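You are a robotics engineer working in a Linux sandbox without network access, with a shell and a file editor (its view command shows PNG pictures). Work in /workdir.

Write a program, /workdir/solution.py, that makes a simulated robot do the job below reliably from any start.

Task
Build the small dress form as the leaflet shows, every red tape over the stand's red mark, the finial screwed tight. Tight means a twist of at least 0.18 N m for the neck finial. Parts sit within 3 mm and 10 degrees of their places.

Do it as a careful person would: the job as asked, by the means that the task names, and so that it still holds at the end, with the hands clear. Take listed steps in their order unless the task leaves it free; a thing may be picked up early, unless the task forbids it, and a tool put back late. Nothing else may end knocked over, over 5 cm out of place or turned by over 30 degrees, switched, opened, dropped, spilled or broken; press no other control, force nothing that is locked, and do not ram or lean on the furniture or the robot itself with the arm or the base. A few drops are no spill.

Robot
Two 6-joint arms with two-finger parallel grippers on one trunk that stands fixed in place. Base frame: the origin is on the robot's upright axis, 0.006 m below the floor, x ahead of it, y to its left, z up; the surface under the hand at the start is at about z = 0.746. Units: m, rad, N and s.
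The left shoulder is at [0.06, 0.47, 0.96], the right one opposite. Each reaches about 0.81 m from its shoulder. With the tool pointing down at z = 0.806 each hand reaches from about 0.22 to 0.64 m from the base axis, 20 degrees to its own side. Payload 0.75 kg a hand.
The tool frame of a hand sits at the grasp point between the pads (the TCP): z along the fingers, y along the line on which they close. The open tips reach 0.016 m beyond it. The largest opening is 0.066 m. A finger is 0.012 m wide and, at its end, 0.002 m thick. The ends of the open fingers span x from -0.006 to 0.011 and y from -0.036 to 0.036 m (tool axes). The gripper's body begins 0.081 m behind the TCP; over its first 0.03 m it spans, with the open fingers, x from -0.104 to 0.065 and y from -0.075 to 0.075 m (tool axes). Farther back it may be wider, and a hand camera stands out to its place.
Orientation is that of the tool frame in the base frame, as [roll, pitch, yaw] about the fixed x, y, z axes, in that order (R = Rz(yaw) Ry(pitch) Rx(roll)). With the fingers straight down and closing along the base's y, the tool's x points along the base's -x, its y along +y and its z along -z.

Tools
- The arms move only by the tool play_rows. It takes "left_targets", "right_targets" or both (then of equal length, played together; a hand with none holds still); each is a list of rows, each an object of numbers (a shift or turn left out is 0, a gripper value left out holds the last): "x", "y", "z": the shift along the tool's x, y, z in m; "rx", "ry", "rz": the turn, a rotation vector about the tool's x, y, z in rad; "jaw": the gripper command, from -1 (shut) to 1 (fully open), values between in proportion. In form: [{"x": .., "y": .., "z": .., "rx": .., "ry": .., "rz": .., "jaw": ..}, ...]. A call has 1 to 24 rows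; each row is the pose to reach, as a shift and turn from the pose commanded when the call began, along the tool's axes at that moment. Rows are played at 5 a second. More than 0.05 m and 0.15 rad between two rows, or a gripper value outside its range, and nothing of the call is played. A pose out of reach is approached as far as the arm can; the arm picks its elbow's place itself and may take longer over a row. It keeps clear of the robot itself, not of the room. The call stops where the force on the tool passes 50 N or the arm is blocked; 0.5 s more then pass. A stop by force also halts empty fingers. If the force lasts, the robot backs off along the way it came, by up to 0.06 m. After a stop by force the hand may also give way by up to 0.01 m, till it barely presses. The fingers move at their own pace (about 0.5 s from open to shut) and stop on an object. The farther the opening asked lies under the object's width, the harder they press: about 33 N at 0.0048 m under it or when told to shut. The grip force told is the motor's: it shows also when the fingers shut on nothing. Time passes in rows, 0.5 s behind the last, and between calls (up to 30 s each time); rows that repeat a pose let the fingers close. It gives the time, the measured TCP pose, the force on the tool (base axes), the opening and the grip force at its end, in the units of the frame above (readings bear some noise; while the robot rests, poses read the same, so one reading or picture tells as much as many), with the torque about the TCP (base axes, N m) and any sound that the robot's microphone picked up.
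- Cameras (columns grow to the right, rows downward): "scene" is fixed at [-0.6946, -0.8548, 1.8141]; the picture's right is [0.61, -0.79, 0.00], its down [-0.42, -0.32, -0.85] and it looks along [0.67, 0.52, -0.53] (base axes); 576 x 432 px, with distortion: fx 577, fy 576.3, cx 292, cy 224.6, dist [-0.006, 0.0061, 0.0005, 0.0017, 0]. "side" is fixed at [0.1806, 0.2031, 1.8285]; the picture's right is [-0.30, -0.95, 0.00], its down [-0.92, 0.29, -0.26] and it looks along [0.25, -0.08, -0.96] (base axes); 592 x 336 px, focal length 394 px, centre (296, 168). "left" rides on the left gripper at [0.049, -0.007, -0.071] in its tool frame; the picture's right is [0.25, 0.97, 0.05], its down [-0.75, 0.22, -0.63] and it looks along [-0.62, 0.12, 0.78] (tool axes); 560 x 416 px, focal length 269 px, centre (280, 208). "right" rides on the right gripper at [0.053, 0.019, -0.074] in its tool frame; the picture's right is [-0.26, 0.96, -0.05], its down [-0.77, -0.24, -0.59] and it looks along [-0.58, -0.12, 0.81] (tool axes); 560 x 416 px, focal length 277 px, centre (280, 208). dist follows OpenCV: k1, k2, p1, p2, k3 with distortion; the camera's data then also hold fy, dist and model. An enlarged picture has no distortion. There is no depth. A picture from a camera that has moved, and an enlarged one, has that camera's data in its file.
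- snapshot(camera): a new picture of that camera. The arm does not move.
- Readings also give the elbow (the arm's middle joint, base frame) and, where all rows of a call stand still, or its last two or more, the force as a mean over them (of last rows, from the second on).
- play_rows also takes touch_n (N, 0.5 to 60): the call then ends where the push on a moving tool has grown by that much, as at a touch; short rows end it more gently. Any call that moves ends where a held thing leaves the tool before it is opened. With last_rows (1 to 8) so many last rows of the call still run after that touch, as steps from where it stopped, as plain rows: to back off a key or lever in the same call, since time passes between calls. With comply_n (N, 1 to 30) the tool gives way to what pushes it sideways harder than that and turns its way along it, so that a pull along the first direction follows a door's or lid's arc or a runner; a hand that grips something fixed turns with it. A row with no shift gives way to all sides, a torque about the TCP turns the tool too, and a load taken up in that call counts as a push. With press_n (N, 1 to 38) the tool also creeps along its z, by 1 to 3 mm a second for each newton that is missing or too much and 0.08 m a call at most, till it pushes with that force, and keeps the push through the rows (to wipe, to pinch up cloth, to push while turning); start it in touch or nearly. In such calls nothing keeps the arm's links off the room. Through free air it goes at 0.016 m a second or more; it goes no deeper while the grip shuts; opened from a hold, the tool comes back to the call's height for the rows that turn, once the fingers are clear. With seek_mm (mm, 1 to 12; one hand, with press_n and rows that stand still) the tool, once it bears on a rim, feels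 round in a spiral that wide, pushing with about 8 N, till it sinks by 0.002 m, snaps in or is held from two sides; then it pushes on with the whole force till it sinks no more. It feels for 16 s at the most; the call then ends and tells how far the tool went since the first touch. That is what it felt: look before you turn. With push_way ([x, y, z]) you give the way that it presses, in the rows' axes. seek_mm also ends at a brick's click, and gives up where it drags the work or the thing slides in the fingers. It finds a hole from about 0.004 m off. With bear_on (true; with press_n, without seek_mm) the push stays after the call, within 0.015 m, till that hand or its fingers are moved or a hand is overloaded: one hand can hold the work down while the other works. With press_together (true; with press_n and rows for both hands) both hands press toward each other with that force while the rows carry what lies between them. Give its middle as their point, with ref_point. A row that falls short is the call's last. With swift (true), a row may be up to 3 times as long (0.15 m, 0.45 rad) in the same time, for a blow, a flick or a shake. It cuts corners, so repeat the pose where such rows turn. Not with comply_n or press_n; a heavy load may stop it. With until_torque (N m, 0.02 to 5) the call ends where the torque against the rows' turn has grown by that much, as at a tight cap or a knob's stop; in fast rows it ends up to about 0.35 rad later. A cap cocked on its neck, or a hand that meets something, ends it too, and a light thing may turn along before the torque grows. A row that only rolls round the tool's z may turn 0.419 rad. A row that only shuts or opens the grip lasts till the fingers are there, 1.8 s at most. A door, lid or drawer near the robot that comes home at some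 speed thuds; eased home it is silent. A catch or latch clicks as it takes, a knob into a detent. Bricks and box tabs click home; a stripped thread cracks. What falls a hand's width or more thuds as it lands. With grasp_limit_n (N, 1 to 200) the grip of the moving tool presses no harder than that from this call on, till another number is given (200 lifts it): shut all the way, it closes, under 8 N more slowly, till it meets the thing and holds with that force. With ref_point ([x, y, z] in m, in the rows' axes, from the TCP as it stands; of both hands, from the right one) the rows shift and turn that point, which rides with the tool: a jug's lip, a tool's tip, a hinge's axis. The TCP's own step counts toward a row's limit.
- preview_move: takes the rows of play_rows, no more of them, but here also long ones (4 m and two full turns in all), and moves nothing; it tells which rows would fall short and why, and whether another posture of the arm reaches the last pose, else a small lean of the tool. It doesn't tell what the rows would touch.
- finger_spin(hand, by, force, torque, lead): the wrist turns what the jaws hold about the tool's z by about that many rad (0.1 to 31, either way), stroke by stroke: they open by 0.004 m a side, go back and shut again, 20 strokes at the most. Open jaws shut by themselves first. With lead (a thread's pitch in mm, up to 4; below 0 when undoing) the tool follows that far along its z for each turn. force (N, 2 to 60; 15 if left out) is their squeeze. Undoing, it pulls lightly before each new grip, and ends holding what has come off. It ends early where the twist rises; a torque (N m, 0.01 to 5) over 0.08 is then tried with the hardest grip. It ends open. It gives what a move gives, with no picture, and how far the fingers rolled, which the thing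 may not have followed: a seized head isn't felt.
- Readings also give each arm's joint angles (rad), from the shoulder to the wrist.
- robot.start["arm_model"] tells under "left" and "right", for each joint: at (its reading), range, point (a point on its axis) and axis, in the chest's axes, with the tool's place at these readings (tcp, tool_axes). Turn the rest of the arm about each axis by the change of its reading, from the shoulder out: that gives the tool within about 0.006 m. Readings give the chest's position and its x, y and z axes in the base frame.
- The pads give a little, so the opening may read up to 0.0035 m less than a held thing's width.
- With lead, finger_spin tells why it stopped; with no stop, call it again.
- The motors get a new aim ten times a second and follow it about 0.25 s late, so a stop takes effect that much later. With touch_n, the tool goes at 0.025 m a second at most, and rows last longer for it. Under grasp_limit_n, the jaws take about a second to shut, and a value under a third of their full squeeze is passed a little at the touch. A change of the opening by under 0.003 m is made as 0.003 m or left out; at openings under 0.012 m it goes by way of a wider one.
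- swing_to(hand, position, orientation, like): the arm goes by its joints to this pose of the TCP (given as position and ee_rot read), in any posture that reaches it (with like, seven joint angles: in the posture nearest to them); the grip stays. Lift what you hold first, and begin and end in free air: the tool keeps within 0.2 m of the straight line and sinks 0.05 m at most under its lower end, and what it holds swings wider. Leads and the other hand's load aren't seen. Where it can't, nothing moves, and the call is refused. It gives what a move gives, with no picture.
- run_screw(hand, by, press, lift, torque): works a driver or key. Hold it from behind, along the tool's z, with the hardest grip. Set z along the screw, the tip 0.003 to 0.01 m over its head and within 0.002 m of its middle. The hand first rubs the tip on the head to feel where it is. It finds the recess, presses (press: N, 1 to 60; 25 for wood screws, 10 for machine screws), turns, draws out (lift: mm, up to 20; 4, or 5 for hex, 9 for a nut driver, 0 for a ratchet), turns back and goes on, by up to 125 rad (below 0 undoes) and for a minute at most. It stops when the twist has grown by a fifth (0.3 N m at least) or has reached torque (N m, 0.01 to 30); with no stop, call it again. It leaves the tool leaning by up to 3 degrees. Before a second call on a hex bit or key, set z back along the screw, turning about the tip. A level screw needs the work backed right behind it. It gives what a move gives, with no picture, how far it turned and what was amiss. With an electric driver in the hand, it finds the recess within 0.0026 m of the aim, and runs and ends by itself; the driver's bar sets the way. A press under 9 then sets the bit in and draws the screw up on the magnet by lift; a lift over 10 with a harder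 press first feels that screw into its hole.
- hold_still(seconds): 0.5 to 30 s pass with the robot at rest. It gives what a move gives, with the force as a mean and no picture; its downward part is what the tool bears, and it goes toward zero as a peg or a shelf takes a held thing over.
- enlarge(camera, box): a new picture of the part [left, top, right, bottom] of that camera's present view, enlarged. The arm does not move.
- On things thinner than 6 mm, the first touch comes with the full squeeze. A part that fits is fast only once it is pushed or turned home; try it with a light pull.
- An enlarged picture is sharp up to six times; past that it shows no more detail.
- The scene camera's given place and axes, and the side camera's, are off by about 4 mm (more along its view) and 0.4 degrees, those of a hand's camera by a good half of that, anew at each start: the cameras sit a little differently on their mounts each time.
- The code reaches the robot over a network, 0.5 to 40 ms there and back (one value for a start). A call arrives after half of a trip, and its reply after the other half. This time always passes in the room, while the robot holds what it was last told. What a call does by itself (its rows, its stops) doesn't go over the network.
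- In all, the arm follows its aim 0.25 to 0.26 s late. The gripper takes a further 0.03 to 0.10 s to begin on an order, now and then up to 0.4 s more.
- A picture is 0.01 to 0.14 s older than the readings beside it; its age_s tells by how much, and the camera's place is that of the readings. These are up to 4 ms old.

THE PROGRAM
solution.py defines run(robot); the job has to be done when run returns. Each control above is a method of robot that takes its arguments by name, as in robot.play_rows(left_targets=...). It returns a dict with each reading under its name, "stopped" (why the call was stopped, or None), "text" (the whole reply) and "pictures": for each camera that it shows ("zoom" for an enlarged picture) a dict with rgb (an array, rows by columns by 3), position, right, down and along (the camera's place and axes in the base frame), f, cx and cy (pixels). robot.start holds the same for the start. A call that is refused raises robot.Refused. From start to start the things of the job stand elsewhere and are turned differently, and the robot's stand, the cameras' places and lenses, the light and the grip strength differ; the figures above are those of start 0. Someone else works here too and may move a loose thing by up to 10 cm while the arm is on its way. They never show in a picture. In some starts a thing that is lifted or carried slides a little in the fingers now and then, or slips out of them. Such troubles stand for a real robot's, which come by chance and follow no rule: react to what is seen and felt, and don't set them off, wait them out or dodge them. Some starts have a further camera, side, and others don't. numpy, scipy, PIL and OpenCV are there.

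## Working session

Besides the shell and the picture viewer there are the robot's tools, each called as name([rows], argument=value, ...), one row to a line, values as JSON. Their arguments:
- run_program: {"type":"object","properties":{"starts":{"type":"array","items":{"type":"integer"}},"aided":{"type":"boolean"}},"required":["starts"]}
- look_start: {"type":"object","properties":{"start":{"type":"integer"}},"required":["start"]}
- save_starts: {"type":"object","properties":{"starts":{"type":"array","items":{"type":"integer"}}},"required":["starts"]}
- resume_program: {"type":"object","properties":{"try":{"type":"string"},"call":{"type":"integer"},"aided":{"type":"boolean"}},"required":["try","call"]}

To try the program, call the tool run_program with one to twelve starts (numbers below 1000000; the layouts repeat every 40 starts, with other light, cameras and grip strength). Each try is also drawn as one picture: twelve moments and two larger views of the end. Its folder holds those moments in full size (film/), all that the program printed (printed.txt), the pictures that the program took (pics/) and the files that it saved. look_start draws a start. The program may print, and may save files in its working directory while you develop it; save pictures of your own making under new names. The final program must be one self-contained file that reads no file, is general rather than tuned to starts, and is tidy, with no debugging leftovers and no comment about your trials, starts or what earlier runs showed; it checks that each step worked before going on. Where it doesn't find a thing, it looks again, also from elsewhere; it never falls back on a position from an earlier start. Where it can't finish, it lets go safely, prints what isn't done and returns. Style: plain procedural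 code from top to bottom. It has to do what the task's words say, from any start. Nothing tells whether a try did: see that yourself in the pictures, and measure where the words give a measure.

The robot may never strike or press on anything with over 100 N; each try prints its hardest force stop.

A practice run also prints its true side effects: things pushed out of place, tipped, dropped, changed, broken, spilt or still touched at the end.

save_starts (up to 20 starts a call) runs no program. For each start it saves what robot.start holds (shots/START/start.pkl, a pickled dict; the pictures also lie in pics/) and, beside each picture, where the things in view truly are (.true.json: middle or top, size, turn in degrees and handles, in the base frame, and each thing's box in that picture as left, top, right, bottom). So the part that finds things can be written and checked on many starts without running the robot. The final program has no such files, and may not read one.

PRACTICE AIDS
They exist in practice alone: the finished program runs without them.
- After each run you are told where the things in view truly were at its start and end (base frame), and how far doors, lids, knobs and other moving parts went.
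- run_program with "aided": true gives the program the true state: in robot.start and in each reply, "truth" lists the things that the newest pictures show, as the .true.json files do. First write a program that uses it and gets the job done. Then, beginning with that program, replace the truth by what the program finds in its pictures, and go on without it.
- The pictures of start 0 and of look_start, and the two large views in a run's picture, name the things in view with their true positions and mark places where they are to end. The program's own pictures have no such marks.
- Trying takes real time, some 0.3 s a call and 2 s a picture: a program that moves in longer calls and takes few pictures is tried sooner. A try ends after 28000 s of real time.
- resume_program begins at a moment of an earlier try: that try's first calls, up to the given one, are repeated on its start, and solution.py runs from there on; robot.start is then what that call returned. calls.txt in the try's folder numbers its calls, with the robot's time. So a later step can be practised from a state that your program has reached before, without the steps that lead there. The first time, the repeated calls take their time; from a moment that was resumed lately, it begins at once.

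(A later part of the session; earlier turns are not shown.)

run_program(starts=[200,201,202,203,204,205,206,207,208,209,210,211])

```text
start 200: the program ran to its end; ended at 1109 s after 685 calls; force stops 0; side effects: none; picture: runs/047_start200/film.png
truly, at the start (base frame, m): dress form stand middle [0.528, 0.025, 0.877], turned -12.0 degrees; turned column middle [0.539, 0.197, 0.77], turned -75.0 degrees; hip block middle [0.353, 0.114, 0.77], turned 43.0 degrees; waist block middle [0.371, 0.335, 0.767], turned 128.0 degrees; bust block middle [0.568, -0.229, 0.766], turned 53.0 degrees; shoulder block middle [0.555, -0.09, 0.763], turned 11.0 degrees; neck block middle [0.397, 0.026, 0.756], turned -155.0 degrees; neck finial middle [0.361, -0.104, 0.761], turned 103.0 degrees; floss box middle [0.351, -0.484, 0.755], turned -30.0 degrees; black thread cone middle [0.705, -0.307, 0.806], turned -175.0 degrees; needle box middle [0.47, -0.539, 0.762], turned -46.0 degrees
truly, at the end (base frame, m): dress form stand middle [0.418, 0.137, 0.877], turned -12.0 degrees; turned column middle [0.419, 0.137, 0.79], turned -111.0 degrees; hip block middle [0.419, 0.139, 0.837], turned -13.0 degrees; waist block middle [0.418, 0.138, 0.882], turned -13.0 degrees; bust block middle [0.418, 0.134, 0.924], turned -8.0 degrees; shoulder block middle [0.418, 0.136, 0.961], turned -14.0 degrees; neck block middle [0.418, 0.137, 0.988], turned -13.0 degrees; neck finial middle [0.418, 0.137, 1.013], turned 142.0 degrees; floss box middle [0.351, -0.484, 0.755], turned -30.0 degrees
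truly, parts that move: pink mailer left inner wall turns from 90 (shut) to 0 (open) degrees: 0 at the start, 0 to 0 on the way, 0 at the end; pink mailer left wall top turns from 90 (shut) to 0 (open) degrees: 0 at the start, 0 to 0 on the way, 0 at the end; pink mailer left outer wall turns from 90 (shut) to 0 (open) degrees: -0 at the start, -0 to -0 on the way, -0 at the end; pink mailer left back ear turns from 90 (shut) to 0 (open) degrees: 0 at the start, 0 to 0 on the way, 0 at the end
The dress form is built and its finial is tight.

start 201: the program ran to its end; ended at 957 s after 567 calls; force stops 0; side effects: none; picture: runs/047_start201/film.png
truly, at the start (base frame, m): dress form stand middle [0.375, -0.079, 0.881], turned -177.0 degrees; turned column middle [0.503, -0.048, 0.77], turned 178.0 degrees; hip block middle [0.622, -0.211, 0.77], turned 139.0 degrees; waist block middle [0.505, -0.362, 0.768], turned -138.0 degrees; bust block middle [0.332, 0.188, 0.766], turned -102.0 degrees; shoulder block middle [0.478, 0.149, 0.764], turned 169.0 degrees; neck block middle [0.365, -0.254, 0.756], turned 109.0 degrees; neck finial middle [0.598, -0.043, 0.761], turned -179.0 degrees; dress form leaflet middle [0.682, 0.24, 0.873], turned -83.0 degrees
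truly, at the end (base frame, m): dress form stand middle [0.374, -0.079, 0.881], turned -177.0 degrees; turned column middle [0.375, -0.078, 0.792], turned -165.0 degrees; hip block middle [0.375, -0.081, 0.84], turned -178.0 degrees; waist block middle [0.375, -0.08, 0.886], turned -178.0 degrees; bust block middle [0.375, -0.075, 0.929], turned 179.0 degrees; shoulder block middle [0.375, -0.078, 0.967], turned -178.0 degrees; neck block middle [0.375, -0.079, 0.995], turned -178.0 degrees; neck finial middle [0.374, -0.079, 1.021], turned -164.0 degrees; floss box middle [0.376, -0.612, 0.754], turned -14.0 degrees
truly, parts that move: pink mailer left inner wall turns from 90 (shut) to 0 (open) degrees: 0 at the start, 0 to 0 on the way, 0 at the end; pink mailer left wall top turns from 90 (shut) to 0 (open) degrees: 0 at the start, 0 to 0 on the way, 0 at the end; pink mailer left outer wall turns from 90 (shut) to 0 (open) degrees: -0 at the start, -0 to -0 on the way, -0 at the end; pink mailer left back ear turns from 90 (shut) to 0 (open) degrees: 0 at the start, 0 to 0 on the way, 0 at the end; pink mailer left front ear turns from 90 (shut) to 0 (open) degrees: -0 at the start, -0 to -0 on the way, -0 at the end
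The dress form is built and its finial is tight.

start 202: the program ran to its end; ended at 1044 s after 627 calls; force stops 0; side effects: none; picture: runs/047_start202/film.png
truly, at the start (base frame, m): dress form stand middle [0.485, 0.073, 0.875], turned 8.0 degrees; turned column middle [0.43, -0.009, 0.771], turned 29.0 degrees; hip block middle [0.464, -0.212, 0.771], turned -122.0 degrees; waist block middle [0.446, 0.319, 0.769], turned -149.0 degrees; bust block middle [0.318, -0.17, 0.767], turned 52.0 degrees; shoulder block middle [0.364, 0.297, 0.764], turned -78.0 degrees; neck block middle [0.445, 0.248, 0.757], turned -150.0 degrees; neck finial middle [0.341, -0.007, 0.762], turned 169.0 degrees; dress form leaflet middle [0.686, 0.24, 0.871], turned -84.0 degrees
truly, at the end (base frame, m): 
The dress form is built and its finial is tight.

start 203: the program ran to its end; ended at 1009 s after 643 calls; force stops 0; side effects: none; picture: runs/047_start203/film.png
truly, at the start (base frame, m): dress form stand middle [0.278, 0.078, 0.86], turned 74.0 degrees; turned column middle [0.309, 0.298, 0.755], turned 16.0 degrees; hip block middle [0.24, 0.326, 0.755], turned 41.0 degrees; waist block middle [0.321, 0.445, 0.753], turned 75.0 degrees; bust block middle [0.271, -0.266, 0.751], turned 158.0 degrees; shoulder block middle [0.52, -0.03, 0.748], turned -147.0 degrees; neck block middle [0.377, 0.016, 0.741], turned 131.0 degrees; neck finial middle [0.35, 0.252, 0.746], turned -107.0 degrees; dress form leaflet middle [0.553, 0.361, 0.858], turned -83.0 degrees; black thread cone middle [0.675, -0.131, 0.788], turned -171.0 degrees
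truly, at the end (base frame, m): dress form stand middle [0.279, 0.077, 0.86], turned 73.0 degrees; turned column middle [0.279, 0.077, 0.775], turned -171.0 degrees; hip block middle [0.277, 0.078, 0.821], turned 73.0 degrees; waist block middle [0.278, 0.077, 0.866], turned 72.0 degrees; bust block middle [0.283, 0.076, 0.906], turned 72.0 degrees; shoulder block middle [0.28, 0.077, 0.943], turned 72.0 degrees; neck block middle [0.279, 0.077, 0.969], turned 72.0 degrees; neck finial middle [0.279, 0.077, 0.994], turned 142.0 degrees; floss box middle [0.307, -0.534, 0.741], turned 19.0 degrees
truly, parts that move: pink mailer left inner wall turns from 90 (shut) to 0 (open) degrees: 0 at the start, 0 to 0 on the way, 0 at the end; pink mailer left wall top turns from 90 (shut) to 0 (open) degrees: 0 at the start, 0 to 0 on the way, 0 at the end; pink mailer left outer wall turns from 90 (shut) to 0 (open) degrees: -0 at the start, -0 to -0 on the way, -0 at the end; pink mailer left front ear turns from 90 (shut) to 0 (open) degrees: -0 at the start, -0 to -0 on the way, -0 at the end; pink mailer left back ear turns from 90 (shut) to 0 (open) degrees: 0 at the start, 0 to 0 on the way, 0 at the end
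The dress form is built and its finial is tight.

start 204: the program ran to its end; ended at 1351 s after 838 calls; force stops 0; side effects: none; picture: runs/047_start204/film.png
truly, at the start (base frame, m): dress form stand middle [0.471, 0.075, 0.869], turned -31.0 degrees; turned column middle [0.571, -0.189, 0.761], turned -60.0 degrees; hip block middle [0.295, -0.232, 0.761], turned -5.0 degrees; waist block middle [0.611, 0.283, 0.759], turned -101.0 degrees; bust block middle [0.539, 0.278, 0.757], turned 95.0 degrees; shoulder block middle [0.559, -0.068, 0.755], turned 79.0 degrees; neck block middle [0.436, -0.124, 0.747], turned 148.0 degrees; neck finial middle [0.386, 0.272, 0.752], turned 171.0 degrees; black thread cone middle [0.587, 0.44, 0.794], turned 30.0 degrees; dress form leaflet middle [0.775, 0.272, 0.877], turned -102.0 degrees; floss box middle [0.262, -0.453, 0.746], turned 28.0 degrees
truly, at the end (base frame, m): dress form stand middle [0.425, 0.123, 0.869], turned -34.0 degrees; turned column middle [0.425, 0.123, 0.782], turned -95.0 degrees; hip block middle [0.426, 0.125, 0.83], turned -35.0 degrees; waist block middle [0.426, 0.124, 0.875], turned -35.0 degrees; bust block middle [0.423, 0.121, 0.917], turned -35.0 degrees; shoulder block middle [0.425, 0.123, 0.954], turned -35.0 degrees; neck block middle [0.425, 0.123, 0.982], turned -36.0 degrees; neck finial middle [0.425, 0.123, 1.006], turned -87.0 degrees; floss box middle [0.262, -0.453, 0.746], turned 28.0 degrees; pink mailer left inner wall middle [0.33, -0.59, 0.739], turned to 0.0 degrees (shut 90.0, open 0.0)
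truly, parts that move: pink mailer left inner wall turns from 90 (shut) to 0 (open) degrees: 0 at the start, 0 to 0 on the way, 0 at the end; pink mailer left front ear turns from 90 (shut) to 0 (open) degrees: -0 at the start, -0 to -0 on the way, -0 at the end; pink mailer left wall top turns from 90 (shut) to 0 (open) degrees: 0 at the start, 0 to 0 on the way, 0 at the end; pink mailer left outer wall turns from 90 (shut) to 0 (open) degrees: -0 at the start, -0 to -0 on the way, -0 at the end; pink mailer left back ear turns from 90 (shut) to 0 (open) degrees: 0 at the start, 0 to 0 on the way, 0 at the end; pink mailer left lid wing turns from 90 (shut) to 0 (open) degrees: 0 at the start, 0 to 0 on the way, 0 at the end
The dress form is built and its finial is tight.

start 205: the program ran to its end; ended at 952 s after 611 calls; force stops 0; side effects: none; picture: runs/047_start205/film.png
truly, at the start (base frame, m): dress form stand middle [0.422, 0.007, 0.868], turned 3.0 degrees; turned column middle [0.45, -0.19, 0.765], turned -160.0 degrees; hip block middle [0.286, -0.204, 0.765], turned 23.0 degrees; waist block middle [0.459, 0.318, 0.763], turned 62.0 degrees; bust block middle [0.372, 0.223, 0.761], turned 98.0 degrees; shoulder block middle [0.424, -0.324, 0.759], turned 151.0 degrees; neck block middle [0.517, -0.101, 0.752], turned 92.0 degrees; neck finial middle [0.289, -0.035, 0.756], turned -116.0 degrees; grey thread cone middle [0.676, -0.111, 0.803], turned -57.0 degrees; floss box middle [0.367, -0.547, 0.751], turned -37.0 degrees
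truly, at the end (base frame, m): dress form stand middle [0.361, 0.084, 0.868], turned 2.0 degrees; turned column middle [0.362, 0.084, 0.785], turned -99.0 degrees; hip block middle [0.361, 0.087, 0.83], turned 0.0 degrees; waist block middle [0.361, 0.085, 0.874], turned 0.0 degrees; bust block middle [0.362, 0.081, 0.913], turned 1.0 degrees; shoulder block middle [0.361, 0.083, 0.949], turned 1.0 degrees; neck block middle [0.361, 0.084, 0.975], turned 0.0 degrees; neck finial middle [0.361, 0.084, 0.999], turned -125.0 degrees; floss box middle [0.367, -0.547, 0.751], turned -37.0 degrees
truly, parts that move: pink mailer left inner wall turns from 90 (shut) to 0 (open) degrees: 0 at the start, 0 to 0 on the way, 0 at the end; pink mailer left wall top turns from 90 (shut) to 0 (open) degrees: 0 at the start, 0 to 0 on the way, 0 at the end; pink mailer left outer wall turns from 90 (shut) to 0 (open) degrees: -0 at the start, -0 to -0 on the way, -0 at the end; pink mailer left back ear turns from 90 (shut) to 0 (open) degrees: 0 at the start, 0 to 0 on the way, 0 at the end; pink mailer left lid wing turns from 90 (shut) to 0 (open) degrees: 0 at the start, 0 to 0 on the way, 0 at the end
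The dress form is built and its finial is tight.

start 206: the program ran to its end; ended at 1083 s after 651 calls; force stops 0; side effects: none; picture: runs/047_start206/film.png
truly, at the start (base frame, m): dress form stand middle [0.384, 0.273, 0.877], turned 62.0 degrees; turned column middle [0.563, 0.416, 0.77], turned 63.0 degrees; hip block middle [0.361, 0.005, 0.77], turned -8.0 degrees; waist block middle [0.389, 0.462, 0.768], turned -17.0 degrees; bust block middle [0.512, 0.182, 0.767], turned 57.0 degrees; shoulder block middle [0.484, 0.466, 0.764], turned -157.0 degrees; neck block middle [0.33, -0.151, 0.757], turned 122.0 degrees; neck finial middle [0.293, 0.122, 0.762], turned -2.0 degrees; floss box middle [0.238, -0.328, 0.756], turned -22.0 degrees; needle box middle [0.406, -0.372, 0.754], turned 53.0 degrees
truly, at the end (base frame, m): dress form stand middle [0.359, 0.193, 0.877], turned 59.0 degrees; turned column middle [0.36, 0.192, 0.791], turned -73.0 degrees; hip block middle [0.357, 0.194, 0.838], turned 61.0 degrees; waist block middle [0.358, 0.193, 0.883], turned 57.0 degrees; bust block middle [0.361, 0.191, 0.924], turned 59.0 degrees; shoulder block middle [0.359, 0.193, 0.961], turned 58.0 degrees; neck block middle [0.358, 0.193, 0.988], turned 58.0 degrees; neck finial middle [0.359, 0.193, 1.012], turned 80.0 degrees; grey thread cone middle [0.36, 0.64, 0.809], turned 29.0 degrees; pink mailer left inner wall middle [0.314, -0.465, 0.748], turned to 0.0 degrees (shut 90.0, open 0.0); pink mailer left wall top middle [0.311, -0.502, 0.748], turned to 0.0 degrees (shut 90.0, open 0.0); pink mailer left outer wall middle [0.307, -0.54, 0.748], turned to -0.0 degrees (shut 90.0, open 0.0); floss box middle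 [0.238, -0.328, 0.756], turned -22.0 degrees; needle box middle [0.406, -0.372, 0.754], turned 53.0 degrees; pink mailer left back ear middle [0.398, -0.56, 0.748], turned to 0.0 degrees (shut 90.0, open 0.0)
truly, parts that move: pink mailer left inner wall turns from 90 (shut) to 0 (open) degrees: 0 at the start, 0 to 0 on the way, 0 at the end; pink mailer left wall top turns from 90 (shut) to 0 (open) degrees: 0 at the start, 0 to 0 on the way, 0 at the end; pink mailer left front ear turns from 90 (shut) to 0 (open) degrees: -0 at the start, -0 to -0 on the way, -0 at the end; pink mailer left outer wall turns from 90 (shut) to 0 (open) degrees: -0 at the start, -0 to -0 on the way, -0 at the end; pink mailer left back ear turns from 90 (shut) to 0 (open) degrees: 0 at the start, 0 to 0 on the way, 0 at the end; pink mailer front wall turns from 90 (shut) to 0 (open) degrees: 0 at the start, 0 to 0 on the way, 0 at the end; pink mailer left lid wing turns from 90 (shut) to 0 (open) degrees: 0 at the start, 0 to 0 on the way, 0 at the end
The dress form is built and its finial is tight.

start 207: the program ran to its end; ended at 1162 s after 664 calls; force stops 0; side effects: none; picture: runs/047_start207/film.png
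truly, at the start (base frame, m): dress form stand middle [0.516, 0.022, 0.86], turned 177.0 degrees; turned column middle [0.459, -0.392, 0.756], turned 178.0 degrees; hip block middle [0.318, 0.042, 0.756], turned 67.0 degrees; waist block middle [0.411, 0.345, 0.753], turned -157.0 degrees; bust block middle [0.387, -0.296, 0.752], turned -175.0 degrees; shoulder block middle [0.361, -0.181, 0.749], turned -166.0 degrees; neck block middle [0.402, 0.233, 0.742], turned -44.0 degrees; neck finial middle [0.541, -0.176, 0.747], turned 8.0 degrees; dress form leaflet middle [0.72, 0.16, 0.865], turned -100.0 degrees
truly, at the end (base frame, m): dress form stand middle [0.439, 0.117, 0.86], turned 147.0 degrees; turned column middle [0.44, 0.117, 0.776], turned 145.0 degrees; hip block middle [0.438, 0.115, 0.822], turned 145.0 degrees; waist block middle [0.438, 0.116, 0.866], turned 145.0 degrees; bust block middle [0.441, 0.119, 0.906], turned 146.0 degrees; shoulder block middle [0.439, 0.117, 0.943], turned 147.0 degrees; neck block middle [0.439, 0.117, 0.969], turned 145.0 degrees; neck finial middle [0.439, 0.117, 0.993], turned -31.0 degrees; needle box middle [0.272, -0.594, 0.74], turned -38.0 degrees
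truly, parts that move: pink mailer left inner wall turns from 90 (shut) to 0 (open) degrees: 0 at the start, 0 to 0 on the way, 0 at the end; pink mailer left wall top turns from 90 (shut) to 0 (open) degrees: 0 at the start, 0 to 0 on the way, 0 at the end; pink mailer left back ear turns from 90 (shut) to 0 (open) degrees: 0 at the start, 0 to 0 on the way, 0 at the end; pink mailer left lid wing turns from 90 (shut) to 0 (open) degrees: 0 at the start, 0 to 0 on the way, 0 at the end; pink mailer left outer wall turns from 90 (shut) to 0 (open) degrees: -0 at the start, -0 to -0 on the way, -0 at the end
The dress form is built and its finial is tight.

start 208: the program ran to its end; ended at 963 s after 580 calls; force stops 0; side effects: none; picture: runs/047_start208/film.png
truly, at the start (base frame, m): dress form stand middle [0.37, -0.013, 0.868], turned -89.0 degrees; turned column middle [0.272, -0.266, 0.766], turned 148.0 degrees; hip block middle [0.513, 0.044, 0.766], turned 159.0 degrees; waist block middle [0.454, -0.221, 0.764], turned 152.0 degrees; bust block middle [0.464, 0.337, 0.762], turned -46.0 degrees; shoulder block middle [0.616, -0.106, 0.76], turned 158.0 degrees; neck block middle [0.308, 0.115, 0.753], turned 117.0 degrees; neck finial middle [0.323, -0.15, 0.757], turned 93.0 degrees; dress form leaflet middle [0.749, 0.241, 0.882], turned -98.0 degrees
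truly, at the end (base frame, m): dress form stand middle [0.324, -0.051, 0.868], turned -94.0 degrees; turned column middle [0.325, -0.05, 0.786], turned 93.0 degrees; hip block middle [0.327, -0.051, 0.831], turned -95.0 degrees; waist block middle [0.325, -0.05, 0.873], turned -95.0 degrees; bust block middle [0.322, -0.051, 0.913], turned -95.0 degrees; shoulder block middle [0.324, -0.051, 0.948], turned -95.0 degrees; neck block middle [0.325, -0.051, 0.974], turned -96.0 degrees; neck finial middle [0.324, -0.051, 0.998], turned -82.0 degrees; floss box middle [0.244, -0.522, 0.752], turned -31.0 degrees; needle box middle [0.374, -0.599, 0.751], turned -54.0 degrees
truly, parts that move: pink mailer left inner wall turns from 90 (shut) to 0 (open) degrees: 0 at the start, 0 to 0 on the way, 0 at the end; pink mailer left wall top turns from 90 (shut) to 0 (open) degrees: 0 at the start, 0 to 0 on the way, 0 at the end; pink mailer left outer wall turns from 90 (shut) to 0 (open) degrees: -0 at the start, -0 to -0 on the way, -0 at the end; pink mailer left front ear turns from 90 (shut) to 0 (open) degrees: -0 at the start, -0 to -0 on the way, -0 at the end; pink mailer left back ear turns from 90 (shut) to 0 (open) degrees: 0 at the start, 0 to 0 on the way, 0 at the end; pink mailer left lid wing turns from 90 (shut) to 0 (open) degrees: 0 at the start, 0 to 0 on the way, 0 at the end
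The dress form is built and its finial is tight.

start 209: the program ran to its end; ended at 1090 s after 667 calls; force stops 0; side effects: none; picture: runs/047_start209/film.png
truly, at the start (base frame, m): dress form stand middle [0.517, 0.113, 0.861], turned 95.0 degrees; turned column middle [0.733, 0.185, 0.754], turned -1.0 degrees; hip block middle [0.301, -0.148, 0.754], turned 78.0 degrees; waist block middle [0.512, -0.083, 0.752], turned -6.0 degrees; bust block middle [0.548, 0.31, 0.75], turned -109.0 degrees; shoulder block middle [0.639, -0.142, 0.748], turned -12.0 degrees; neck block middle [0.622, -0.223, 0.74], turned -6.0 degrees; neck finial middle [0.399, -0.015, 0.745], turned -36.0 degrees
truly, at the end (base frame, m): dress form stand middle [0.469, 0.141, 0.861], turned 63.0 degrees; turned column middle [0.47, 0.141, 0.775], turned -108.0 degrees; hip block middle [0.467, 0.143, 0.822], turned 65.0 degrees; waist block middle [0.468, 0.142, 0.867], turned 62.0 degrees; bust block middle [0.472, 0.14, 0.909], turned 63.0 degrees; shoulder block middle [0.47, 0.141, 0.946], turned 63.0 degrees; neck block middle [0.469, 0.141, 0.973], turned 63.0 degrees; neck finial middle [0.469, 0.141, 0.998], turned 152.0 degrees; needle box middle [0.18, -0.504, 0.739], turned -59.0 degrees
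truly, parts that move: pink mailer left inner wall turns from 90 (shut) to 0 (open) degrees: 0 at the start, 0 to 0 on the way, 0 at the end
The dress form is built and its finial is tight.

start 210: the program ran to its end; ended at 1602 s after 914 calls; force stops 0; side effects: none; picture: runs/047_start210/film.png
truly, at the start (base frame, m): dress form stand middle [0.334, 0.181, 0.865], turned 43.0 degrees; turned column middle [0.192, 0.107, 0.764], turned 21.0 degrees; hip block middle [0.611, -0.144, 0.764], turned -127.0 degrees; waist block middle [0.363, 0.071, 0.762], turned -9.0 degrees; bust block middle [0.525, -0.039, 0.761], turned -160.0 degrees; shoulder block middle [0.288, 0.37, 0.758], turned 71.0 degrees; neck block middle [0.535, 0.154, 0.751], turned -146.0 degrees; neck finial middle [0.207, 0.221, 0.756], turned -58.0 degrees; dress form leaflet middle [0.464, 0.469, 0.877], turned -56.0 degrees; floss box middle [0.598, -0.434, 0.752], turned 10.0 degrees
truly, at the end (base frame, m): dress form stand middle [0.362, 0.19, 0.865], turned 28.0 degrees; turned column middle [0.363, 0.19, 0.784], turned -111.0 degrees; hip block middle [0.361, 0.192, 0.828], turned 28.0 degrees; waist block middle [0.361, 0.191, 0.871], turned 28.0 degrees; bust block middle [0.363, 0.187, 0.91], turned 28.0 degrees; shoulder block middle [0.362, 0.189, 0.945], turned 28.0 degrees; neck block middle [0.362, 0.19, 0.97], turned 28.0 degrees; neck finial middle [0.362, 0.19, 0.993], turned 103.0 degrees; dress form leaflet middle [0.464, 0.469, 0.877], turned -56.0 degrees
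truly, parts that move: pink mailer left inner wall turns from 90 (shut) to 0 (open) degrees: 0 at the start, 0 to 0 on the way, 0 at the end; pink mailer left wall top turns from 90 (shut) to 0 (open) degrees: 0 at the start, 0 to 0 on the way, 0 at the end; pink mailer left outer wall turns from 90 (shut) to 0 (open) degrees: -0 at the start, -0 to -0 on the way, -0 at the end; pink mailer left back ear turns from 90 (shut) to 0 (open) degrees: 0 at the start, 0 to 0 on the way, 0 at the end; pink mailer left front ear turns from 90 (shut) to 0 (open) degrees: -0 at the start, -0 to -0 on the way, -0 at the end
The dress form is built and its finial is tight.

start 211: the program ran to its end; ended at 1261 s after 869 calls; force stops 0; side effects: none; picture: runs/047_start211/film.png
truly, at the start (base frame, m): dress form stand middle [0.409, 0.05, 0.864], turned -95.0 degrees; turned column middle [0.293, 0.053, 0.767], turned 0.0 degrees; hip block middle [0.412, -0.246, 0.767], turned -18.0 degrees; waist block middle [0.421, 0.231, 0.765], turned 41.0 degrees; bust block middle [0.22, -0.299, 0.764], turned 119.0 degrees; shoulder block middle [0.256, 0.387, 0.761], turned -91.0 degrees; neck block middle [0.332, -0.063, 0.755], turned 147.0 degrees; neck finial middle [0.201, 0.013, 0.759], turned 16.0 degrees; black thread cone middle [0.627, -0.326, 0.802], turned 117.0 degrees; needle box middle [0.314, -0.553, 0.754], turned 11.0 degrees; floss box middle [0.198, -0.518, 0.755], turned -43.0 degrees; dress form leaflet middle [0.619, 0.241, 0.872], turned -92.0 degrees
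truly, at the end (base frame, m): dress form stand middle [0.389, 0.121, 0.864], turned -123.0 degrees; turned column middle [0.389, 0.122, 0.786], turned -82.0 degrees; hip block middle [0.391, 0.12, 0.828], turned -124.0 degrees; waist block middle [0.39, 0.12, 0.869], turned -124.0 degrees; bust block middle [0.387, 0.123, 0.906], turned -124.0 degrees; shoulder block middle [0.389, 0.122, 0.94], turned -124.0 degrees; neck block middle [0.389, 0.121, 0.964], turned -125.0 degrees; neck finial middle [0.389, 0.121, 0.986], turned 45.0 degrees; floss box middle [0.198, -0.518, 0.755], turned -43.0 degrees; needle box middle [0.314, -0.553, 0.754], turned 11.0 degrees
truly, parts that move: pink mailer left inner wall turns from 90 (shut) to 0 (open) degrees: 0 at the start, 0 to 0 on the way, 0 at the end; pink mailer left wall top turns from 90 (shut) to 0 (open) degrees: 0 at the start, 0 to 0 on the way, 0 at the end; pink mailer left outer wall turns from 90 (shut) to 0 (open) degrees: -0 at the start, -0 to -0 on the way, -0 at the end; pink mailer left back ear turns from 90 (shut) to 0 (open) degrees: 0 at the start, 0 to 0 on the way, 0 at the end; pink mailer left front ear turns from 90 (shut) to 0 (open) degrees: -0 at the start, -0 to -0 on the way, -0 at the end
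The dress form is built and its finial is tight.
```

```bash
cd /workdir && md5sum solution.py && wc -l solution.py && ls runs/047_start202 runs/047_start202/film && cat runs/047_start202/printed.txt && ls runs/047_start202/pics | tail -8
```

```text
b8a3eda580ce52e0eed21bbc26e9cb0a  solution.py
2030 solution.py
runs/047_start202:
calls.txt
film
film.png
pics
printed.txt
solution.py

runs/047_start202/film:
00_0s.png
01_41s.png
02_80s.png
03_105s.png
04_170s.png
05_252s.png
06_346s.png
07_479s.png
08_665s.png
09_780s.png
10_913s.png
11_1044s.png
The dress form is built and its finial is tight.
599_zoom.json
599_zoom.png
621_zoom.json
621_zoom.png
641_zoom.json
641_zoom.png
676_zoom.json
676_zoom.png
```

View /workdir/runs/047_start202/film.png

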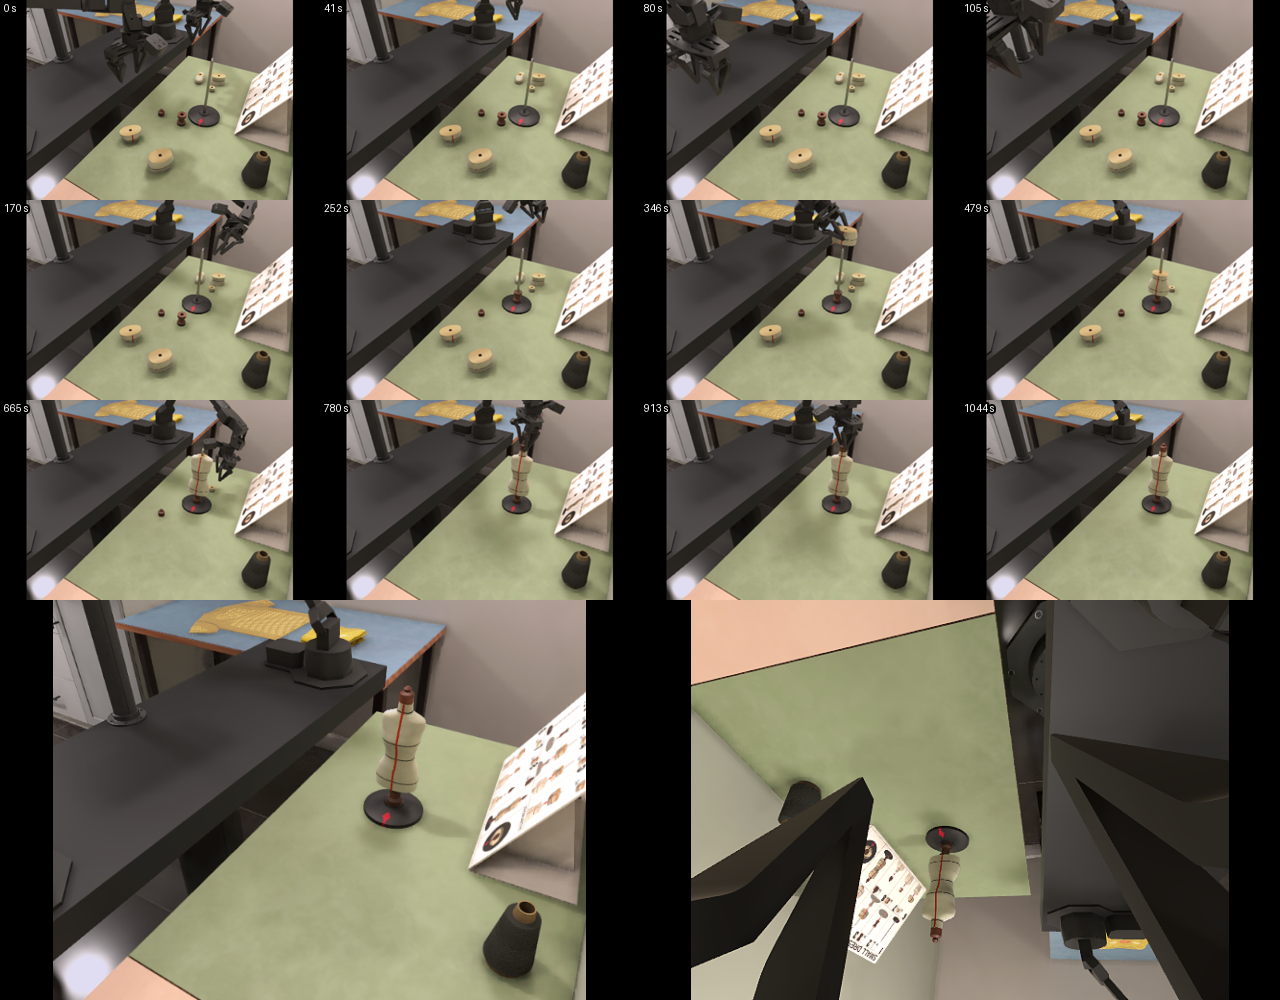

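```bash
cd /workdir && grep -n -i -E "truth|open\(|imread|pickle|np\.load|debug|TODO|trial|start [0-9]|earlier run|imwrite|\.save\(" solution.py; echo ---; grep -n "print(" solution.py; echo ---; grep -n -E "^(import|from|class) " solution.py; echo ---; sed -n 1,40p solution.py; echo ...; tail -120 solution.py
```

```text
---
2023:        print("The dress form is built and its finial is tight.")
2025:        print(f"Not done: {trouble}. Still to be fitted: {', '.join(ORDER[len(job['mounted']):] or ORDER[-1:])}.")
2030:            print(f"The hands are not clear: {trouble}.")
---
2:import cv2
3:import numpy as np
4:from scipy import ndimage
5:from scipy.sparse.csgraph import dijkstra
6:from scipy.spatial.transform import Rotation
106:class Setback(Exception):
---
"""Builds the small dress form: column, hip, waist, bust, shoulder and neck go on the stand's rod, then the finial."""
import cv2
import numpy as np
from scipy import ndimage
from scipy.sparse.csgraph import dijkstra
from scipy.spatial.transform import Rotation

UP = np.array([0.0, 0.0, 1.0])

# The arms: shoulder places, link lengths, and joint ranges that stop short of a stretched elbow and a straight wrist.
HANDS = ("left", "right")
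OTHER = {"left": "right", "right": "left"}
SIDE = {"left": 1, "right": -1}
SHOULDER = {hand: np.array([0.06, 0.47 * SIDE[hand], 0.96]) for hand in HANDS}
UPPER_ARM, UPPER_ARM_SLANT = np.hypot(0.3, 0.05955), np.arctan2(0.05955, 0.3)
FOREARM, HAND_LENGTH = 0.3, 0.1997
JOINT_LOW = np.array([-3.05, -1.81, UPPER_ARM_SLANT + 0.2, -3.05, 0.08, -3.05])
JOINT_HIGH = np.array([3.05, 1.22, 3.1, 3.05, 2.195, 3.05])
HOME = np.array([-0.2, -0.6, 1.8, 0.2, 1.8, -1.8])
LEVERS = np.array([0.45, 0.45, 0.35, 0.22, 0.22, 0.18])
# A joint's aim has to lead it by SAG, and by FRICTION more in the way it is to move; the second rows count per m of reach.
SAG = np.array([[0, -0.002, -0.006, 0, 0, 0], [0, -0.059, 0, 0, 0, 0]])
FRICTION = np.array([[0.0015, 0.008, 0.0045, 0.0008, 0.0025, 0.0015], [0, 0.027, 0, 0, 0, 0]])
FULL_OPENING, PAD_MIDDLE = 0.066, 0.0025

# The gripper in its tool frame, in mm. A finger is given by sections (z, x from, x to, y from, y to) outward of its pad.
FINGER_SECTIONS = [(17, -4, 11, 0, 3), (-35, -19, 25, 1, 24), (-44, -22, 31, 2, 28), (-53, -20, 26, 2, 28),
                   (-72, -14, 22, 3, 28)]
FINGER = np.array([[(x, y, s[0]) for x in s[1:3] for y in s[3:]] for s in FINGER_SECTIONS]) / 1000

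# Balls (x, y, z, radius) that cover a finger, and the rest of the hand.
FINGER_BALLS = np.array([(-2, 1, 14, 2), (9, 1, 14, 2), (-3, 5, 1, 6), (10, 5, 1, 6), (-5, 8, -14, 9), (12, 8, -14, 9),
                         (-7, 12, -30, 12), (13, 12, -30, 12), (-9, 15, -45, 14), (18, 15, -45, 14), (4, 17, -63, 17)]) / 1000
HAND_BALLS = np.array([(4, y, -90, 22) for y in (-61, -37, -12, 12, 37, 61)] + [(55, y, -79, 13) for y in (-15, 0, 15)]
                      + [(x, y, z, 20) for x, z in ((-93, -109), (-73, -118)) for y in (-10, 10)]
                      + [(35, 0, -85, 9), (-48, 0, -120, 14), (-8, 0, -117, 32), (0, 0, -158, 33), (0, 0, -200, 38)]) / 1000
LINK_RADIUS = 0.04
DECK_FRONT, DECK_TOP = 0.175, 0.835

# What is calibrated, in one vector: each arm's joint offsets, camera mount and foot, the table's height, the parts' scale.
...
        job["clearance"] *= 0.55
        return
    go_straight(job, hand, raised(T, 0.01), jaws=0)
    settle(job, hand, raised(T, 0.01), 0.002)
    for depth in np.arange(0.004, 0.035, 0.005):
        stopped = not follow(job, hand, [joints_for(job, hand, raised(T, -depth))], free=False)
        if stopped or job["readings"][hand + "_ft_force"][2] > 13:
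            return


def screw_on(job, hand):
    """Sets the held finial on the stud and turns it tight. Repeated stiff strokes need less margin for the readings' noise."""
    goal = enter_tip(job, hand, hover_over_rod(job, hand))
    job["mounted"].append("finial")
    finial, stand = pose(goal[:3, :3], held_pose(job, hand)[:3, 3]), job["places"]["stand"]
    running, stiff = [0.035] * 3, []
    for stroke in range(32):
        if stiff:
            hold_stand(job, OTHER[hand], finial[:3, 3])
        if stroke:
            finial = regrip_finial(job, hand, finial)
            job["places"]["stand"] = shifted(stand, (finial - goal)[:3, 3] * [1, 1, 0])
        free, far = np.median(running), finial[2, 3] > goal[2, 3] + 0.0022
        felt = turn_finial(job, hand, finial, 0.05 if stiff else STROKE if far else 0.2, free)
        release(job, hand, "finial")
        running += list(free + felt[felt < 0.07 + 0.05 * far])
        stiff += [sure_twist(felt)] * bool(sure_twist(felt) > 0.045)
        tight = max(stiff, default=0) >= TIGHT - 0.01 * np.clip(len(stiff) - 2, 0, 5)
        if tight or len(stiff) > 8:
            break
    back_off(job, hand, APPROACH / 2)
    let_go_of_stand(job, OTHER[hand])
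    if not tight or not is_seated(job, hand, "finial"):
        raise RuntimeError("the finial is not screwed down tight")


# ---------------------------------------------------------------- the job

def new_job(robot):
    """All that is known of the robot and the work; the steps keep it up to date."""
    start = robot.start
    return dict(
        robot=robot, readings=start, random=np.random.default_rng(0), lens={hand: start["pictures"][hand] for hand in HANDS},
        mount={hand: inverse(read_pose(start, hand)) @ picture_pose(start["pictures"][hand]) for hand in HANDS},
        aim={hand: read_pose(start, hand) for hand in HANDS}, trim=dict.fromkeys(HANDS, np.zeros(6)),
        aim_is_exact=dict.fromkeys(HANDS, False), way=dict.fromkeys(HANDS, np.zeros(6)), held=dict.fromkeys(HANDS),
        model=PRIOR.copy(), calibrated=False, sightings=[], views=[], viewpoints=[], tint={},
        room=np.ones(MAP_CELLS) * (CELL * np.arange(MAP_CELLS[2]) - TALLEST_THING), table=np.zeros(MAP_CELLS[:2]),
        kept_free=[], clearance=1.0, places={}, lost={}, toppled=set(), moves=dict.fromkeys(THINGS, 0), votes={},
        measured=None, mounted=[], setbacks=0, slides=0)


def next_step(job):
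    """Does the one step that the state of things calls for."""
    name = ORDER[len(job["mounted"])]
    hand = next((hand for hand in HANDS if job["held"][hand]), None)
    unsure = [thing for thing in job["places"] if not way_round_known(job, thing)]
    if job["lost"]:
        return find(job, next(iter(job["lost"])))
    if unsure:
        return make_sure_of(job, unsure[0])
    for other in set(job["places"]) - {"stand"}:
        if not can_take(dict(job, places={}), other, job["places"][other]):
            no_room(job, f"the {other} cannot be reached")
    must_slide = len(job["mounted"]) < 2 and job["slides"] < 6 and not stand_is_handy(job)
    if hand is None:
        job["slides"] += must_slide
        return slide_stand(job) if must_slide else pick_up(job, name)
    held, T = job["held"][hand]
    if must_slide or held != name or held in job["toppled"] or np.isinf(rod_effort(job, hand, name, inverse(T)[None]).min()):
        return set_down(job, hand)
    return screw_on(job, hand) if name == "finial" else thread_on(job, hand)


def build(job):
    """Goes on step by step till all parts are on, beginning anew from how things are after each setback."""
    for _ in range(150):
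        count = len(job["mounted"])
        if count == len(ORDER):
            return
        try:
            for hand in HANDS:
                if not job["held"][hand] and opening(job, hand) < FULL_OPENING - 0.005:
                    set_jaws(job, hand, FULL_OPENING)
                if not job["aim_is_exact"][hand]:
                    park(job, hand)
            next_step(job)
            if len(job["mounted"]) > count:
                job.update(setbacks=0, clearance=1.0)
        except (Setback, job["robot"].Refused):
            job["setbacks"], job["kept_free"] = job["setbacks"] + 1, []
            if job["setbacks"] > 14:
                raise
    raise RuntimeError("the work gets no further")


def clear_hands(job):
    """Sets down whatever is held, and folds both arms away."""
    for hand in sorted(HANDS, key=lambda hand: -norm(joints(job, hand) - HOME)):
        if job["held"][hand]:
            set_down(job, hand)
        park(job, hand)


def run(robot):
    job = new_job(robot)
    try:
        for hand in HANDS:
            rise(job, hand)
        clear_hands(job)
        survey(job)
        build(job)
        print("The dress form is built and its finial is tight.")
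    except Exception as trouble:
        print(f"Not done: {trouble}. Still to be fitted: {', '.join(ORDER[len(job['mounted']):] or ORDER[-1:])}.")
    for _ in range(4):
        try:
            return clear_hands(job)
        except (Setback, robot.Refused) as trouble:
            print(f"The hands are not clear: {trouble}.")
```

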